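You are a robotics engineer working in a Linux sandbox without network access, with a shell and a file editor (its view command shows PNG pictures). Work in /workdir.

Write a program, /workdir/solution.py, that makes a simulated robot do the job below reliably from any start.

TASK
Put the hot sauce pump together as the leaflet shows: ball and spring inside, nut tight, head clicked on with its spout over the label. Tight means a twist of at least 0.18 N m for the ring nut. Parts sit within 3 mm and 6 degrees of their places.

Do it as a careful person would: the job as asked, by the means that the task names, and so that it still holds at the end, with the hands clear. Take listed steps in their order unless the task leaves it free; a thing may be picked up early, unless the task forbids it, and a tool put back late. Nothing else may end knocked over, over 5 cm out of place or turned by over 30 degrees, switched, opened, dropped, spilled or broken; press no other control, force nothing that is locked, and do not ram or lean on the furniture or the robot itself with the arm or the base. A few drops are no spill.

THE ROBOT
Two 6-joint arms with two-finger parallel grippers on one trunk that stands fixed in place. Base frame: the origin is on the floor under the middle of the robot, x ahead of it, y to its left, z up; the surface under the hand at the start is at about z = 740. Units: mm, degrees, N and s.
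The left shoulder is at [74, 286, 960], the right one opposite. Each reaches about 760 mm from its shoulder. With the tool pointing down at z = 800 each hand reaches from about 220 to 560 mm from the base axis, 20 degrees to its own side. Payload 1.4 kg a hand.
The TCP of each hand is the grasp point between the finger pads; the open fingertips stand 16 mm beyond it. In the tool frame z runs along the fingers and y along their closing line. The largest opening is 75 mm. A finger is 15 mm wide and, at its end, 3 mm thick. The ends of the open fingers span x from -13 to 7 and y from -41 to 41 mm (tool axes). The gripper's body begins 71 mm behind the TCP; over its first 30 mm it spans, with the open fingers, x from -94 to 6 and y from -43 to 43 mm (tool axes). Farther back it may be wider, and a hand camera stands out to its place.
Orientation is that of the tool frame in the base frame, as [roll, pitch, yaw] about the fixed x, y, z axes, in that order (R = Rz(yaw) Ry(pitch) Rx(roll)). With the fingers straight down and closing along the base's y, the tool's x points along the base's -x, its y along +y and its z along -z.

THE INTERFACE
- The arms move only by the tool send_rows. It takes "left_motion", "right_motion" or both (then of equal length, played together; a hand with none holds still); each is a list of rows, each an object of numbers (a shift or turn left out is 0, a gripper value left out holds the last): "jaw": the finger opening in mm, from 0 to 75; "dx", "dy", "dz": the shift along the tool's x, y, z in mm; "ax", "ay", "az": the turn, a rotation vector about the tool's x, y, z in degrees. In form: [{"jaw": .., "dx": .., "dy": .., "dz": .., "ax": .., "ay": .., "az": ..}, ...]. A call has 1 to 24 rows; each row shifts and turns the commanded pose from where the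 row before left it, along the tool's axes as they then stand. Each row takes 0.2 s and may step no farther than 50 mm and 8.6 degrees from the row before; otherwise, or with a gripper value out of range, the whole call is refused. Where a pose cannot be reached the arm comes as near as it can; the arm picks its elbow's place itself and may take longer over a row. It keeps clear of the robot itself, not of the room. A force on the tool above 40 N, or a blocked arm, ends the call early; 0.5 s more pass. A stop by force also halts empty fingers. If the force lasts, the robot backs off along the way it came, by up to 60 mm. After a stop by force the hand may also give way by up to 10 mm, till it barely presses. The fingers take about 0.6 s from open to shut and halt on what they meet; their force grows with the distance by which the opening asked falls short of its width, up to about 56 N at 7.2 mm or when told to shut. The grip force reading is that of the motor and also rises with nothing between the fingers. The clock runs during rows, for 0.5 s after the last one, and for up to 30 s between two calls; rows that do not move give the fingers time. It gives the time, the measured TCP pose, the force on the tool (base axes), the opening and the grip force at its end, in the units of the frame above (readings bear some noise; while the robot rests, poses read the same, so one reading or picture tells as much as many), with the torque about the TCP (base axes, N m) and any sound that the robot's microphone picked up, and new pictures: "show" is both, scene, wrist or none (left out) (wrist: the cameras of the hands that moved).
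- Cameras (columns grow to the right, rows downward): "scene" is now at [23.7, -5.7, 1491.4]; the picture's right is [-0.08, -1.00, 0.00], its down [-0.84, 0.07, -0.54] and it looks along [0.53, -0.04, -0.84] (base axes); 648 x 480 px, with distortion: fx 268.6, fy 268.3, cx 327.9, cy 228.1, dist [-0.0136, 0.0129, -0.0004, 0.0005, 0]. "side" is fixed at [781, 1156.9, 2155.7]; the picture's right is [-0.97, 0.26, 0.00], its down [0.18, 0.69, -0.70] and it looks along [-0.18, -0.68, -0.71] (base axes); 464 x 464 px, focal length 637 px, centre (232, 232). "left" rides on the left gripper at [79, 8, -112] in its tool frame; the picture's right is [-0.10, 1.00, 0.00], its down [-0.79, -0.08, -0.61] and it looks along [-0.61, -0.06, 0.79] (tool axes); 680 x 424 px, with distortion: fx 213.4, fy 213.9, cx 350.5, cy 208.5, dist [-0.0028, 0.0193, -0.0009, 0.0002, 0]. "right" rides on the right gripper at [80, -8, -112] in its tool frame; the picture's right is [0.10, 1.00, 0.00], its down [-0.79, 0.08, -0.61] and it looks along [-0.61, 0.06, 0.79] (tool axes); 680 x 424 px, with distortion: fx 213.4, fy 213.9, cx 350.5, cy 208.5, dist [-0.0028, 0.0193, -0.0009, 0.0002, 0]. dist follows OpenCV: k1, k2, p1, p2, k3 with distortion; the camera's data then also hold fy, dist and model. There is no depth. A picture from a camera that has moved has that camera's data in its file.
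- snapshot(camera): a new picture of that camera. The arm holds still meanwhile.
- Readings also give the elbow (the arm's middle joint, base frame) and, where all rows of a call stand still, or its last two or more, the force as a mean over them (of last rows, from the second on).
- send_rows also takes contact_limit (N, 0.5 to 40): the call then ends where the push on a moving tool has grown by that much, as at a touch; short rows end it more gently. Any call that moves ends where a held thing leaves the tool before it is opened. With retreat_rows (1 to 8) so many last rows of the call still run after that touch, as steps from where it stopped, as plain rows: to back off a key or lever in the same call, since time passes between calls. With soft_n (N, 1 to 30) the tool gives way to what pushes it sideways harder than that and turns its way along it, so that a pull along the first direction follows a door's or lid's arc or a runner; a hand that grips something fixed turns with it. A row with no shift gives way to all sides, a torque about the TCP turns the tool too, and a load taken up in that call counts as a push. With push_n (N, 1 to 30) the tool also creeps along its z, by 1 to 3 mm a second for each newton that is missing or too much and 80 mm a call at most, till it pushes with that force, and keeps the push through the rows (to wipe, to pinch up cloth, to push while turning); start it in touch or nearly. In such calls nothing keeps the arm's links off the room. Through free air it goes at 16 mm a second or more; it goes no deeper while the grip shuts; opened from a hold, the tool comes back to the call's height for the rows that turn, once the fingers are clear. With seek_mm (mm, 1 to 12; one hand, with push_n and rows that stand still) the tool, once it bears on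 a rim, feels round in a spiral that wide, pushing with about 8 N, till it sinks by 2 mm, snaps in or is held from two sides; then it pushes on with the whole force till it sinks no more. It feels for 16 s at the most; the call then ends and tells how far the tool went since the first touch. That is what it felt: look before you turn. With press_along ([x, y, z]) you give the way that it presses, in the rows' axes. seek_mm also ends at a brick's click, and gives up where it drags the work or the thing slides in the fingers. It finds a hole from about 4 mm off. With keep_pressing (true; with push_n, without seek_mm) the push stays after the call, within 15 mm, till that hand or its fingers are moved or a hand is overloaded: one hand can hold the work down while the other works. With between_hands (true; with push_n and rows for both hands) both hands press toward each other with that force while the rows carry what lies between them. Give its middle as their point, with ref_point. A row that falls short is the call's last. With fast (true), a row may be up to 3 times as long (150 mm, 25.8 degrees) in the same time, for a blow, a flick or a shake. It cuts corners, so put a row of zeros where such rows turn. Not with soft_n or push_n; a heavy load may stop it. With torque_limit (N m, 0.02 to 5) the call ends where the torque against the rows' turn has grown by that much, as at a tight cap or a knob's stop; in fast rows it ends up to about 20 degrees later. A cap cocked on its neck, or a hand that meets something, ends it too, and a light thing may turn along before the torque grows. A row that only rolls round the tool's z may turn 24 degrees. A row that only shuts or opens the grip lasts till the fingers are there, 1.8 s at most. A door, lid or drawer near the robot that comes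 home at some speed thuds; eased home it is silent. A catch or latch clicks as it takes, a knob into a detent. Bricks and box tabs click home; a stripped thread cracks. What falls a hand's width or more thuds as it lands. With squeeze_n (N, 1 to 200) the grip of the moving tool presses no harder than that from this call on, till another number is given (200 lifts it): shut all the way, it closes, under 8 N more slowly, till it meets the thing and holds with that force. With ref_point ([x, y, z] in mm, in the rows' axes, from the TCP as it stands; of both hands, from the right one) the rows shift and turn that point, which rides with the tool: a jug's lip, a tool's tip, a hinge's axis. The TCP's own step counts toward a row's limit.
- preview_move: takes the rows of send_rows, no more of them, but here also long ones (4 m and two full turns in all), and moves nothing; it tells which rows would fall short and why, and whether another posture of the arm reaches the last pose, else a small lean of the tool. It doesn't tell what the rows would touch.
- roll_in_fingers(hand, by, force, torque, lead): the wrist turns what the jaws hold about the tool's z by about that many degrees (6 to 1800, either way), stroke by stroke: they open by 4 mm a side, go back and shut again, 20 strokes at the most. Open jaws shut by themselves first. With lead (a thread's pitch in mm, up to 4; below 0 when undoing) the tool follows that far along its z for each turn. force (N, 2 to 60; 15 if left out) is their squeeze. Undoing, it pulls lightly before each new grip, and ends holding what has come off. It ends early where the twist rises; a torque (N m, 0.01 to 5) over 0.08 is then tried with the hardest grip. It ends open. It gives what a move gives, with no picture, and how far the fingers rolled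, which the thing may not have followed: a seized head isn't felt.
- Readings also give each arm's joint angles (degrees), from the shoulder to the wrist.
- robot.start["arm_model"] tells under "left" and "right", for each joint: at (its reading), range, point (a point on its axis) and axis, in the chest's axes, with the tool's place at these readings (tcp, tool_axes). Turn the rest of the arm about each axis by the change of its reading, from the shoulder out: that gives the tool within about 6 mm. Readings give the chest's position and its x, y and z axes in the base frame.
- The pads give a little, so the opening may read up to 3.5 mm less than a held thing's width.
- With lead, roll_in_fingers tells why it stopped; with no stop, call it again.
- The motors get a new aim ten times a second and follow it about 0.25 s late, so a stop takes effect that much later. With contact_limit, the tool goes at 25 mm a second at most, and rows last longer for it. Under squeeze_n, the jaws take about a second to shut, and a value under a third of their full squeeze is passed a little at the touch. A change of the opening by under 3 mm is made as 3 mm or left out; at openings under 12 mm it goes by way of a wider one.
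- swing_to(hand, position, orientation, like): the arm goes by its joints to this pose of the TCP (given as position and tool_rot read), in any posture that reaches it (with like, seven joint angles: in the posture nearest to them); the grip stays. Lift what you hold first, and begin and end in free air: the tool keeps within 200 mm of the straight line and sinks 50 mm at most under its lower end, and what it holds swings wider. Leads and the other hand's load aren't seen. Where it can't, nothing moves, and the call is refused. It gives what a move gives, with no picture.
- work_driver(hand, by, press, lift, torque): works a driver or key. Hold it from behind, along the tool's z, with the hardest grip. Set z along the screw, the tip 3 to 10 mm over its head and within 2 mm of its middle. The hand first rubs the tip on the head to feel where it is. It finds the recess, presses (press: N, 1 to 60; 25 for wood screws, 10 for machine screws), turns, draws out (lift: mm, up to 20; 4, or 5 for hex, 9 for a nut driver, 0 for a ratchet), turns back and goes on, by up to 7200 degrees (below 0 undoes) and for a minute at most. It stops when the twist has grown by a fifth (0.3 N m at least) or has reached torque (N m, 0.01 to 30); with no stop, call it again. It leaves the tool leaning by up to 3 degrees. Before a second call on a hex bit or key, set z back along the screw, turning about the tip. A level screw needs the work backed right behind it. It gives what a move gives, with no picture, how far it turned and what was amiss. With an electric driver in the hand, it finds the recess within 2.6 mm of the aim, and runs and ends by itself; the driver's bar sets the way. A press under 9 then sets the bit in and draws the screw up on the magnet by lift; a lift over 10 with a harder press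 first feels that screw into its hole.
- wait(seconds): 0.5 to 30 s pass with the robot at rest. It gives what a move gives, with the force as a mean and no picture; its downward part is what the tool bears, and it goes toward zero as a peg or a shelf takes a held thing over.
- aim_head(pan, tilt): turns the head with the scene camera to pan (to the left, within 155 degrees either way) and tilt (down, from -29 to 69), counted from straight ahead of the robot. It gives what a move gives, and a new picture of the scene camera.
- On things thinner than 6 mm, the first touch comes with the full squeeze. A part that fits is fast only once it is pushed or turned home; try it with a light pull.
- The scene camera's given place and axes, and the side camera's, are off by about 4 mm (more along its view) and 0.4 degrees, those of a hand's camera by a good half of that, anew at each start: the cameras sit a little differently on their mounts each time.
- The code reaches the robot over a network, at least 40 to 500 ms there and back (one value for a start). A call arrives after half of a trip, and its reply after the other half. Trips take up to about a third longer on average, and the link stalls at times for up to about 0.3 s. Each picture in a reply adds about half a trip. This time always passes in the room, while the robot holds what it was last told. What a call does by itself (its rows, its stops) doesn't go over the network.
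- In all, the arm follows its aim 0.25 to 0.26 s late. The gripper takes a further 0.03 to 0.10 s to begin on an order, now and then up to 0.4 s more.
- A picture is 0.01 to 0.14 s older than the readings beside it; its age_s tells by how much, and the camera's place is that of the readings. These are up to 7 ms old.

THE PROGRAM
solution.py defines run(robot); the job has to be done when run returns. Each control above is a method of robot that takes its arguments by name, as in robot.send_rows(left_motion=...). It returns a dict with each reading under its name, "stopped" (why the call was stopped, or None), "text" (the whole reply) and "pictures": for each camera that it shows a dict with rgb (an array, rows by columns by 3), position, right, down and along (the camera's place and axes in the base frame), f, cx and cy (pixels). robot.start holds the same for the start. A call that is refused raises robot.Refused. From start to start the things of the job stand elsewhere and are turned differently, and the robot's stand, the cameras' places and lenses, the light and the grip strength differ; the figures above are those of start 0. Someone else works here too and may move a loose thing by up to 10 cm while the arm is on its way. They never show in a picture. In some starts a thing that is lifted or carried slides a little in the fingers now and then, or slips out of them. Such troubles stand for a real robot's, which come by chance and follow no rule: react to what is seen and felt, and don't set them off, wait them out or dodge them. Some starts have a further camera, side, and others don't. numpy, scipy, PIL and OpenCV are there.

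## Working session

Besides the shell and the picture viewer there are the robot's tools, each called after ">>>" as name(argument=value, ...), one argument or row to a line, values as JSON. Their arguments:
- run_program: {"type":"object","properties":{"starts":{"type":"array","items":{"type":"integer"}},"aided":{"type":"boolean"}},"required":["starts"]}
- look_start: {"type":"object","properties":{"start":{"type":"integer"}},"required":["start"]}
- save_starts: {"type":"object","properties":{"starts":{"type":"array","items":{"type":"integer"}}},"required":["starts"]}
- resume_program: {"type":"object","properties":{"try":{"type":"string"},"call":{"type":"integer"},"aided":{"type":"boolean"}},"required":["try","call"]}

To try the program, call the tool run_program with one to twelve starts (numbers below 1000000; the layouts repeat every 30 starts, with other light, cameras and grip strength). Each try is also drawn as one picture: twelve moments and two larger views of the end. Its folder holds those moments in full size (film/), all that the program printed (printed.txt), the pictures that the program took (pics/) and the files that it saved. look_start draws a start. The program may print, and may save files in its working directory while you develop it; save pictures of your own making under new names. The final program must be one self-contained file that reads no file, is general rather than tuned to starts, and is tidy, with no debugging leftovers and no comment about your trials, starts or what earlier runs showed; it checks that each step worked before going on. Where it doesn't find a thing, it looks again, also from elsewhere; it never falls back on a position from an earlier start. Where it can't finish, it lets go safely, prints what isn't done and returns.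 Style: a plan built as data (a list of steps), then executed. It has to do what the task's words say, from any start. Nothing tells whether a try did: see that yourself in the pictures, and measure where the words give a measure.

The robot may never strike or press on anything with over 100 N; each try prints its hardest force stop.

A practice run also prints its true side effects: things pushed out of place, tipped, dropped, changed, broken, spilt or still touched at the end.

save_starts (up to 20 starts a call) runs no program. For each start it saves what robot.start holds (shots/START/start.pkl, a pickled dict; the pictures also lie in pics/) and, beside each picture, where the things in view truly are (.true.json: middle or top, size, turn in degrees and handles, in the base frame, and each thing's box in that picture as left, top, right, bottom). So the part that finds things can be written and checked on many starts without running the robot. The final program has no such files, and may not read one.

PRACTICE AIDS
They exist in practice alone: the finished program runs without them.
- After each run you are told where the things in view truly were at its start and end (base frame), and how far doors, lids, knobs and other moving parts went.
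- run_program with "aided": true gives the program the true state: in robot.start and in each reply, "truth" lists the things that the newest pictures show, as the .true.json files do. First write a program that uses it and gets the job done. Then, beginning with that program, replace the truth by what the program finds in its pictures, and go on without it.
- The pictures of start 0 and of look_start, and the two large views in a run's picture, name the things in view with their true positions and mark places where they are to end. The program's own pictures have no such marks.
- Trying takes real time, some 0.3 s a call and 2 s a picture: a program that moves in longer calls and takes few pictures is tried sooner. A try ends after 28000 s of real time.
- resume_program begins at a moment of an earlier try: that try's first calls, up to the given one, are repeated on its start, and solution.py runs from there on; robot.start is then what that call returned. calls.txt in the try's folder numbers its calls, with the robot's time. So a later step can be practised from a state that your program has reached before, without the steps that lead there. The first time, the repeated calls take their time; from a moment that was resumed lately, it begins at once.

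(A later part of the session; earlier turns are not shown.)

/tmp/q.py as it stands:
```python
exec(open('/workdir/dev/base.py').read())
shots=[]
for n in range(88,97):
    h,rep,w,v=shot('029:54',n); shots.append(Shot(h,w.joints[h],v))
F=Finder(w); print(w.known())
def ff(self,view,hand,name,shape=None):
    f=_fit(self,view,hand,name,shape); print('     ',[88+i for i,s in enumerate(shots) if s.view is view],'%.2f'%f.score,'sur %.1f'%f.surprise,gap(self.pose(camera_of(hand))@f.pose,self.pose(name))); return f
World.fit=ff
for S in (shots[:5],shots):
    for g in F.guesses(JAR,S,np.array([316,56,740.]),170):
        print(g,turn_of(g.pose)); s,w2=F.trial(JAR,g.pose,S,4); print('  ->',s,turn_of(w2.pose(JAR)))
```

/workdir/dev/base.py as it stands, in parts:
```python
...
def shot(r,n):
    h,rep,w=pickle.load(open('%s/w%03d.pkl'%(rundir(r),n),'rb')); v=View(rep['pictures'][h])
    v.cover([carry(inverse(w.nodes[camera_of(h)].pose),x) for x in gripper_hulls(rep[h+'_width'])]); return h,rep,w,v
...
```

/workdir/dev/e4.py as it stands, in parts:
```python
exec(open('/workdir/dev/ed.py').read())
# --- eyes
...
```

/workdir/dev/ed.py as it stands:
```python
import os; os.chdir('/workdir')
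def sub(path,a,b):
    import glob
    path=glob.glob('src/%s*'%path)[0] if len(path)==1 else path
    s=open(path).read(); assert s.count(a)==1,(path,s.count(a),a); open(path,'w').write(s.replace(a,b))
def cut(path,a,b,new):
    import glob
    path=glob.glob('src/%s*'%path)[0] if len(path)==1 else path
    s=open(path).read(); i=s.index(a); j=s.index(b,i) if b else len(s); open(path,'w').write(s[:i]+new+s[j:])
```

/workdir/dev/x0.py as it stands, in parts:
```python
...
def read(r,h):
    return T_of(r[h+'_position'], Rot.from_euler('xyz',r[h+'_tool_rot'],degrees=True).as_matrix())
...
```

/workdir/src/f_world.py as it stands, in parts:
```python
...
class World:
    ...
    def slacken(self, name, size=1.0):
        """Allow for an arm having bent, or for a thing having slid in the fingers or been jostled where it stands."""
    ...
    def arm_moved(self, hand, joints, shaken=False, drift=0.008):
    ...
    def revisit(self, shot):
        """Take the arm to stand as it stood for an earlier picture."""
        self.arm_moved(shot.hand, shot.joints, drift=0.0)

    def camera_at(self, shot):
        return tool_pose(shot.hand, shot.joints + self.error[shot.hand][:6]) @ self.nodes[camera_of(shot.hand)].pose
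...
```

```bash
cd /workdir; cat dev/fall.sh; python - <<'E'
exec(open('/workdir/dev/ed.py').read())
sub('f',"""        self.arm_moved(shot.hand, shot.joints, drift=0.0)
""","""        self.arm_moved(shot.hand, shot.joints, drift=0.0)
        self.slacken(shot.hand, 0.7)
""")
E
python /tmp/q.py; bash dev/fall.sh 2>&1 | tail -40
```

```text
cd /workdir; S=${S:-"0 1 2 3 4 5 6 7 8 9 10 11 12 13 14 15 020:4 020:0"}; echo $S | tr ' ' '\n' | OMP_NUM_THREADS=1 xargs -P2 -I{} python dev/fd.py {} "$@" > v/f.txt 2>&1; sort -s -k1,1V v/f.txt | cut -c1-${W:-170}
['lid', 'board', 'leaflet', 'nut', 'head', 'collar', 'barrel', 'plunger', 'spring', 'ball']
(313 57 740 m0.66 s0.00) [  0.    0.  157.5]
      [90] 0.71 sur 1.9 [ 2.5  -0.05 -1.42  0.59 -0.03  3.34]
      [91] 0.60 sur 5.6 [-3.34  1.7   0.25 -0.29  1.35 -0.77]
      [89] 0.62 sur 3.3 [-2.46 -0.9  -1.9  -0.29  0.75 -0.51]
      [88] 0.69 sur 2.7 [-1.14  1.88 -0.48 -0.23 -0.07  0.2 ]
  -> 0.6511143494441248 [  0.14   0.05 160.32]
(316 57 740 m0.65 s0.00) [  0.    0.  157.5]
      [90] 0.71 sur 2.0 [-0.51 -0.05 -1.42  0.59 -0.03  3.34]
      [91] 0.60 sur 5.6 [-3.37  1.47  0.39 -0.31  1.33 -0.79]
      [94] 0.55 sur 4.3 [-2.65  0.5  -1.   -0.15  1.12 -0.44]
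      [93] 0.60 sur 2.7 [-0.31  3.2  -1.5  -0.06  0.63  0.2 ]
  -> 0.6148219348993419 [  0.22   0.03 160.33]
0    ?? board   [0.76 0.55] [0.76 0.47] [0.55 0.26] [0.56 0.15]
2    ?? board   [*0.89 0.59] [*0.89 0.49] [*0.58 0.17]
3 !!    barrel [ 6. -4. -0.] 0.4 [*0.65 0.77] [0.80 0.19] [0.50 0.25L] [0.48 0.24L] [0.44 0.24L] [0.59 0.14]
3    ?? spring   [*0.60 0.61] [*0.67 0.47L] [*0.67 0.47L] [*0.59 0.30L] [0.41 0.31]
4    ?? board   [*0.84 0.53] [*0.85 0.47] [*0.62 0.27] [*0.63 0.25]
4 !! ?? barrel NOT FOUND 0.0 [0.56 0.21] [0.56 0.19] [0.41 0.22L] [0.37 0.21L] [0.41 0.19L] [0.55 0.14] [0.30 0.15] [0.26 0.15] [0.28 0.12] [0.29 0.10]
4    label vote 0.13
5    ?? board   [*0.73 0.50] [*0.73 0.44] [*0.52 0.24] [*0.51 0.17]
6    ?? board   [*0.84 0.55] [*0.85 0.47] [0.61 0.25] [0.61 0.22]
7    ?? board   [*0.76 0.61] [*0.77 0.50] [0.58 0.27] [0.58 0.26]
7    ?? spring   [*0.64 0.66] [*0.79 0.59L] [*0.79 0.59L] [*0.64 0.33L] [0.49 0.33]
8    ?? board   [*0.84 0.59] [*0.87 0.50] [0.65 0.25] [0.65 0.20]
9    ?? board   [*0.85 0.60] [*0.85 0.48] [0.61 0.26] [0.62 0.23]
9    ?? collar   [*0.50 0.46] [*0.50 0.43L] [*0.50 0.42L] [*0.47 0.42L]
10    ?? board   [*0.90 0.60] [*0.92 0.50] [0.63 0.28] [*0.63 0.26]
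10    ?? plunger   [*0.72 0.56L] [*0.66 0.36L] [0.41 0.31] [0.57 0.22] [0.47 0.23L] [0.27 0.25] [0.51 0.12]
11    ?? board   [*0.81 0.65] [*0.81 0.54] [0.60 0.28] [0.60 0.27]
11 !!    spring [ 14.  -5. -14.] 0.0 [*0.41 0.59] [0.48 0.31L] [0.48 0.25L] [0.44 0.24] [0.48 0.21L]
12    ?? spring   [*0.70 0.67L] [*0.70 0.67L] [*0.46 0.38] [*0.46 0.35] [*0.63 0.26L] [0.39 0.20]
13    ?? board   [0.80 0.62] [0.82 0.50] [0.62 0.26] [0.61 0.22]
14    ?? board   [*0.82 0.58] [*0.84 0.47] [*0.63 0.29] [*0.63 0.25]
14    ?? spring   [*0.72 0.70L] [*0.72 0.69L] [*0.66 0.40L] [*0.46 0.37] [*0.46 0.37] [0.42 0.24]
15    ?? board   [*0.81 0.61] [*0.81 0.50] [0.58 0.19] [0.58 0.19]
020:0    ?? board   [0.75 0.54] [0.75 0.40] [0.54 0.22] [0.55 0.17]
020:4    ?? board   [*0.84 0.54] [*0.85 0.47] [*0.62 0.27] [*0.63 0.25]
020:4 !! ?? barrel NOT FOUND 0.0 [0.56 0.21] [0.57 0.19] [0.41 0.20L] [0.41 0.20L] [0.37 0.20L] [0.55 0.15] [0.28 0.14] [0.29 0.12] [0.26 0.11] [0.27 0.11]
020:4    label vote 0.13
```

```bash
cd /workdir; wc -l src/*; cat build.sh; cat src/a_geometry.py src/b_solids.py src/d_parts.py
```

```text
    92 src/a_geometry.py
   259 src/b_solids.py
   132 src/c_kinematics.py
    66 src/d_parts.py
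   201 src/e_view.py
   178 src/f_world.py
   143 src/g_rig.py
   341 src/h_plan.py
    70 src/i_eyes.py
   219 src/j_find.py
   167 src/k_scout.py
   235 src/l_handling.py
   287 src/m_assembly.py
    58 src/n_main.py
  2448 total
#!/bin/bash
# build.sh [dev files...]
cd /workdir; cat src/*.py "$@" > solution.py; python - <<'P'
s=open('/workdir/solution.py').read().rstrip('\n')+'\n'; open('/workdir/solution.py','w').write(s); compile(s,'solution.py','exec'); print(len(s.splitlines()),'lines')
P
import copy
import itertools
import math
from dataclasses import dataclass
from functools import cached_property, partial

import cv2
import numpy as np
from scipy import ndimage
from scipy.spatial.transform import Rotation

# --------------------------------------------------------------------------- geometry (mm, degrees)

X, Y, Z = np.eye(3)
TABLE = 740.0


def norm(v):
    return float(np.linalg.norm(v))


def unit(v):
    v = np.asarray(v, float)
    return v / (np.linalg.norm(v, axis=-1, keepdims=True) + 1e-12)


def turn(vector):
    """Rotation matrix of a rotation vector."""
    return cv2.Rodrigues(np.radians(np.asarray(vector, float)))[0]


def turn_of(matrix):
    """Rotation vector of a rotation matrix."""
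    return Rotation.from_matrix(matrix[:3, :3]).as_rotvec(degrees=True)


def frame(position=(0, 0, 0), axes=np.eye(3)):
    pose = np.eye(4)
    pose[:3, :3], pose[:3, 3] = axes, position
    return pose


def inverse(pose):
    return frame(-pose[:3, :3].T @ pose[:3, 3], pose[:3, :3].T)


def carry(pose, points):
    return np.asarray(points, float) @ pose[:3, :3].T + pose[:3, 3]


def moved(pose, shift):
    return frame(pose[:3, 3] + shift, pose[:3, :3])


def nudged(pose, step):
    """The pose shifted by step[:3] and turned about its own origin by step[3:], in the outer axes."""
    return frame(pose[:3, 3] + step[:3], turn(step[3:]) @ pose[:3, :3])


def gap(pose, origin):
    """The step that nudges origin to pose."""
    return np.r_[pose[:3, 3] - origin[:3, 3], turn_of(pose[:3, :3] @ origin[:3, :3].T)]


def swing_onto(a, b):
    """The shortest rotation that takes direction a to direction b."""
    axis = np.cross(a, b)
    if norm(axis) < 1e-9:
        axis = np.cross(a, X if abs(unit(a)[0]) < 0.9 else Y)
    return turn(unit(axis) * angle_between(a, b))


def angle_between(a, b):
    return math.degrees(math.atan2(norm(np.cross(a, b)), np.dot(a, b)))


def bearing(v):
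    return math.degrees(math.atan2(v[1], v[0]))


def toward(degrees):
    return np.array([math.cos(math.radians(degrees)), math.sin(math.radians(degrees)), 0.0])


def wrap(degrees, period=360.0):
    return (degrees + period / 2) % period - period / 2


def flat(v):
    return np.array([v[0], v[1], 0.0])


# --------------------------------------------------------------------------- solids and their edges
# edges(eye) gives points, tangents, outward directions and whether each point lies on the outline
# (1: unless the thing itself lies behind it, 2: always);
# depth(eye, ends) gives how far each sight line from the eye to an end runs through the solid;
# distance(points) gives how far each point lies outside it.


def span_between(origin, step, low, high):
    step = np.where(np.abs(step) < 1e-9, 1e-9, step)
    a, b = (low - origin) / step, (high - origin) / step
    return np.minimum(a, b), np.maximum(a, b)


def span_within(origin, step, radius):
    a = np.einsum("ij,ij->i", step, step) + 1e-12
    b = step @ origin
    root = np.sqrt(np.maximum(b * b - a * (origin @ origin - radius ** 2), 0))
    return (-b - root) / a, (-b + root) / a


def overlap(*spans):
    low, high = 0.0, 1.0
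    for a, b in spans:
        low, high = np.maximum(low, a), np.minimum(high, b)
    return np.maximum(high - low, 0)


def outside_of(*excesses):
    return np.sqrt(sum(np.maximum(e, 0) ** 2 for e in excesses)) + np.minimum(np.max(excesses, axis=0), 0)


def spokes(count):
    a = (np.arange(count) + 0.5) * 2 * math.pi / count
    return np.c_[np.cos(a), np.sin(a), np.zeros(count)]


def segment(a, b, outward, outline, pitch):
    count = max(2, int(norm(b - a) / pitch))
    share = (np.arange(count)[:, None] + 0.5) / count
    return a + share * (b - a), np.tile(unit(b - a), (count, 1)), np.tile(outward, (count, 1)), np.full(count, int(outline))


@dataclass
class Round:
    """A cylinder along z, with a bore if that is given."""
    radius: float
    low: float
    high: float
    bore: float = 0.0
    rims: str = "low high"
    at: np.ndarray = None

    def edges(self, eye, pitch):
        found = []
        for name, z, up in (("low", self.low, -1), ("high", self.high, 1)):
            for radius, side in ((self.radius, 1), (self.bore, -1)):
                if radius and name in self.rims:
                    out = spokes(max(12, int(2 * math.pi * radius / pitch)))
                    points = radius * out + z * Z
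                    wall_seen = side * np.einsum("ij,ij->i", out, eye - points) > 0
                    face_seen = up * (eye[2] - z) > 0
                    outward = side * out if face_seen else np.tile(up * Z, (len(out), 1))
                    keep = wall_seen | face_seen
                    found.append((points[keep], np.cross(Z, out)[keep], outward[keep], (wall_seen != face_seen)[keep] + 0))
        away = norm(eye[:2])
        if away > self.radius:
            for side in (-1, 1):
                out = toward(bearing(eye) + side * math.degrees(math.acos(self.radius / away)))
                found.append(segment(self.radius * out + self.low * Z, self.radius * out + self.high * Z, out, True, pitch))
        return found

    def depth(self, eye, ends):
        step = ends - eye
        spans = [span_between(eye[2], step[:, 2], self.low, self.high), span_within(eye[:2], step[:, :2], self.radius)]
        inside = overlap(*spans)
        if self.bore:
            inside = inside - overlap(*spans, span_within(eye[:2], step[:, :2], self.bore))
        return inside * np.linalg.norm(step, axis=1)

    def distance(self, points):
        x, y, z = np.moveaxis(points, -1, 0)
        return outside_of(np.hypot(x, y) - self.radius, np.maximum(self.low - z, z - self.high))


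@dataclass
class Turned:
    """A smooth body about the z axis, of which only the outline shows. Its profile lists radius and height."""
    profile: tuple
    at: np.ndarray = None

    def edges(self, eye, pitch):
        profile, found = np.array(self.profile, float), []
        normals = unit(np.diff(profile, axis=0)[:, ::-1] * (1, -1))
        grazing = (normals * (profile[:-1] - (0, eye[2]))).sum(1) / (normals[:, 0] * norm(eye[:2]) + 1e-9)
        limits = np.arccos(np.clip(grazing, -1, 1))

        def around(angles, pair):
            angles = np.atleast_1d(angles) + math.atan2(eye[1], eye[0])
            return np.c_[pair[0] * np.cos(angles), pair[0] * np.sin(angles), np.full(len(angles), pair[1])]

        for i, side in itertools.product(range(len(normals)), (1, -1)):
            if 0 < limits[i] < math.pi:
                ends = [around(side * limits[i], pair)[0] for pair in (profile[i], profile[i + 1], normals[i])]
                found.append(segment(*ends, True, pitch))
            if i and limits[i] != limits[i - 1] and np.linalg.det(normals[i - 1:i + 1]) > 0:
                count = math.ceil(abs(limits[i] - limits[i - 1]) * profile[i, 0] / pitch)
                angles = side * (limits[i - 1] + (limits[i] - limits[i - 1]) * (np.arange(count) + 0.5) / count)
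                outward = around(angles, unit(normals[i] + normals[i - 1]))
                found.append((around(angles, profile[i]), np.cross(Z, around(angles, (1, 0))), outward, np.full(count, 1)))
        return found

    @cached_property
    def core(self):
        return [Round(min(a[0], b[0]), a[1], b[1]) for a, b in zip(self.profile, self.profile[1:]) if b[1] > a[1]]

    def depth(self, eye, ends):
        return sum(piece.depth(eye, ends) for piece in self.core)

    def distance(self, points):
        return np.min([piece.distance(points) for piece in self.core], axis=0) - 1


@dataclass
class Block:
    """A box about the z axis."""
    half_x: float
    half_y: float
    low: float
    high: float
    creases: bool = True
    at: np.ndarray = None

    def edges(self, eye, pitch):
        low, high = np.array([-self.half_x, -self.half_y, self.low]), np.array([self.half_x, self.half_y, self.high])
        seen, found = (eye < low, eye > high), []
        for along, i, j in ((0, 1, 2), (1, 0, 2), (2, 0, 1)):
            for m, n in ((0, 0), (0, 1), (1, 0), (1, 1)):
                if seen[m][i] + 0 + seen[n][j] in ((1, 2) if self.creases else (1,)):
                    a, outward = low.copy(), np.zeros(3)
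                    a[i], a[j] = (low, high)[m][i], (low, high)[n][j]
                    b = a.copy()
                    b[along] = high[along]
                    outward[i if seen[n][j] else j] = 2 * (m if seen[n][j] else n) - 1
                    found.append(segment(a, b, outward, seen[m][i] != seen[n][j], 1.5 * pitch))
        return found

    def spans(self, eye, step, inset=0.0):
        halves = (self.half_x - inset, self.half_y - inset)
        return [span_between(eye[2], step[:, 2], self.low, self.high)] + [
            span_between(eye[i], step[:, i], -half, half) for i, half in enumerate(halves)]

    def depth(self, eye, ends):
        return overlap(*self.spans(eye, ends - eye)) * np.linalg.norm(ends - eye, axis=1)

    def across(self, points):
        return outside_of(np.abs(points[..., 0]) - self.half_x, np.abs(points[..., 1]) - self.half_y)

    def distance(self, points):
        return outside_of(self.across(points), np.maximum(self.low - points[..., 2], points[..., 2] - self.high))


@dataclass
class Pot(Block):
    """An open box with rounded corners, whose rim shows as a bright line."""
    wall: float = 3.0
    corner: float = 4.5

    def edges(self, eye, pitch):
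        half, found = np.array([self.half_x, self.half_y, 0.0]), []
        for out, along in ((X, Y), (-X, Y), (Y, X), (-Y, X)):
            run = (half - self.corner - 2) * along
            for inset, z, outward, on_rim in ((0, self.high, out, True), (self.wall, self.high, -out, True),
                                              (self.wall, self.low + 4.5, -out, False), (0.3, self.low + 0.7, out - Z, False)):
                middle = (half - inset) * out + z * Z
                found.append(segment(middle - run, middle + run, outward, 2 * on_rim, 1.5 * pitch))
        for signs in ((1, 1, 0), (1, -1, 0), (-1, 1, 0), (-1, -1, 0)):
            middle = (half - self.corner) * signs
            sides = Round(self.corner, self.low + 4, self.high - 4, rims="").edges(eye - middle, 1.5 * pitch)
            found += [(p + middle, t, o, 0 * outline) for p, t, o, outline in sides if (o[0] * signs >= 0).all()]
        return found

    def depth(self, eye, ends):
        step, cut = ends - eye, self.half_x + self.half_y - self.corner
        spans = self.spans(eye, step) + [span_between(eye @ d, step @ d, -cut, cut) for d in (X + Y, X - Y)]
        return (overlap(*spans) - overlap(*spans, *self.spans(eye, step, self.wall))) * np.linalg.norm(step, axis=1)

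    def across(self, points):
        return np.abs(super().across(points) + self.wall / 2) - self.wall / 2


@dataclass
class Sphere:
    radius: float
    at: np.ndarray = None

    def edges(self, eye, pitch):
        sine = self.radius / norm(eye)
        ring = spokes(max(12, int(2 * math.pi * self.radius / pitch))) @ swing_onto(Z, eye).T
        out = sine * unit(eye) + math.sqrt(max(1 - sine ** 2, 0)) * ring
        return [(self.radius * out, np.cross(unit(eye), ring), out, np.full(len(out), 1))]

    def depth(self, eye, ends):
        step = ends - eye
        return overlap(span_within(eye, step, self.radius)) * np.linalg.norm(step, axis=1)

    def distance(self, points):
        return np.linalg.norm(points, axis=-1) - self.radius


@dataclass
class Wires:
    """Bare edges that hide nothing: each a start, an end and an outward direction."""
    lines: list
    at: np.ndarray = None

    def edges(self, eye, pitch):
        return [segment(a, b, outward, True, pitch) for a, b, outward in self.lines]

    def depth(self, eye, ends):
        return np.zeros(len(ends))


PLAIN, DARK, BRIGHT, RED, BLUE = (0, 0, 0), (-1, -1, -1), (1, 1, 1), (1, -0.7, -0.7), (-1, 0, 0.8)
WIRY = None


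@dataclass
class Shape:
    """The solids of one thing. Its tint is the way its colour differs from what is usually behind it;
    a wiry thing stands out only by its texture."""
    solids: list
    tint: tuple = PLAIN

    def edges(self, eye, pitch):
        found = []
        for solid in self.solids:
            if solid.at is None:
                found += solid.edges(eye, pitch)
            else:
                axes = solid.at[:3, :3].T
                found += [(carry(solid.at, p), t @ axes, o @ axes, outline)
                          for p, t, o, outline in solid.edges(carry(inverse(solid.at), eye), pitch)]
        return [np.concatenate(column) for column in zip(*found)]

    def depth(self, eye, ends):
        total = np.zeros(len(ends))
        for solid in self.solids:
            if solid.at is None:
                total += solid.depth(eye, ends)
            else:
                back = inverse(solid.at)
                total += solid.depth(carry(back, eye), carry(back, ends))
        return total

    def distance(self, points):
        return np.min([solid.distance(points if solid.at is None else carry(inverse(solid.at), points))
                       for solid in self.solids], axis=0)


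# --------------------------------------------------------------------------- the things of the job
# Each thing's frame has its origin at the middle of its foot and z up along its axis.


@dataclass
class Pinch:
    height: float               # where on the thing's axis the pads take it
    width: float
    depth: float                # how far behind the fingertips that point lies
    floor: float = 1.0          # the fingertips stay above this height
    squeeze: float = 30.0


@dataclass
class Kind:
    shape: Shape
    height: float
    radius: float
    cue: str                    # what makes it stand out from the table
    levels: tuple               # the heights at which that cue is looked for, the lowest first
    symmetry: float = 0.0       # the turn about z that maps it onto itself; 0: any
    pinch: Pinch = None
    lying: tuple = None         # on its side: how high its foot's middle lies, and the angle of its axis to the vertical
    side_pinch: Pinch = None    # how it is taken then
    plate: float = 0.0          # the height of a flat top on which other things may stand


def tube(start, end, radius):
    start, end = np.array(start, float), np.array(end, float)
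    return Round(radius, 0, norm(end - start), rims="", at=frame(start, swing_onto(Z, end - start)))


def socket(x, y, radius, top):
    return Round(radius, 14, top, radius - 3, rims="high", at=frame((x, y, 0)))


JAR, LID, BARREL, BALL, SPRING, PLUNGER, NUT, COLLAR, HEAD, BOARD, LEAFLET = (
    "jar", "lid", "barrel", "ball", "spring", "plunger", "nut", "collar", "head", "board", "leaflet")
KINDS = {
    LID: Kind(Shape([Block(56, 76, 8, 12, creases=False), Round(21, 12, 30, 17.1)], DARK), 30, 94, "dark", (11,), 180,
              Pinch(22, 42, 7, floor=13.5, squeeze=200), plate=12),
    BOARD: Kind(Shape([Block(80, 65, 0, 14), socket(-45, 35.5, 15, 44), socket(45, 35.5, 17, 26),
                       socket(-45, -35.5, 16.5, 26)], BLUE), 44, 103, "blue", (13,), 360, plate=14),
    JAR: Kind(Shape([Pot(55, 75, 0, 113)], BRIGHT), 113, 93, "texture", (112,), 180, Pinch(102, 4, 8, squeeze=200)),
    LEAFLET: Kind(Shape([Block(210, 25, 0, 306, at=frame(axes=turn(-30 * X)) @ frame(25 * Y)),
                         Block(225, 120, 0, 5, at=frame(115 * Y))]), 265, 290, "white", (8,), 360),
    NUT: Kind(Shape([Round(25.2, 0, 20.5, 8.05)], DARK), 21, 25, "dark", (18,), pinch=Pinch(11, 50, 7, floor=2, squeeze=45)),
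    HEAD: Kind(Shape([Turned(((0, 0), (16.05, 0), (16, 13), (18.85, 20.2), (18.8, 26.4), (12, 28.3), (0, 29))),
                      tube((0, -19, 19), (0, -86, 19), 5.9), tube((0, -98.25, 12), (0, -98.25, 0), 5.9)], RED),
               29, 105, "red", (21,), 360, Pinch(22, 38, 10, squeeze=200)),
    COLLAR: Kind(Shape([Round(12, 0, 14, 8.3)], RED), 14, 12, "red", (9,), pinch=Pinch(7, 24, 5.5, floor=0),
                 lying=(12, 90), side_pinch=Pinch(7, 24, 5, floor=0)),
    BARREL: Kind(Shape([Round(11.8, 0, 26, rims="low"), Round(16.4, 26, 101.5, 14.3, rims="low"),
                        Round(19.8, 101.5, 104, 14.3)]), 104, 20, "texture", (10, 102.5, 102.5),
                 pinch=Pinch(102.7, 39.6, 8, squeeze=40), lying=(14.9, 87.3), side_pinch=Pinch(55, 32.4, 8)),
    PLUNGER: Kind(Shape([Round(13.2, 0, 15.4), Round(6.85, 15.4, 81, rims="high")]), 81, 13, "texture", (10, 45, 76),
                  pinch=Pinch(66, 13.8, 10, squeeze=40), lying=(13.3, 94.5), side_pinch=Pinch(48, 13.8, 5, squeeze=40)),
    SPRING: Kind(Shape([Round(11.7, 1.2, 38.9)], WIRY), 40, 11.5, "texture", (8, 32), pinch=Pinch(31, 23, 9),
                 lying=(11.5, 90), side_pinch=Pinch(22, 23, 7)),
    BALL: Kind(Shape([Sphere(7, frame((0, 0, 7)))], WIRY), 14, 7, "texture", (7,),
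               pinch=Pinch(7, 14, 4.5, floor=-1, squeeze=20)),
}
BULKY = (LID, BOARD, JAR, LEAFLET)
LABEL = np.array([(x, -75, z) for x in np.linspace(-36, 36, 9) for z in (55, 62, 71, 78)], float)
```

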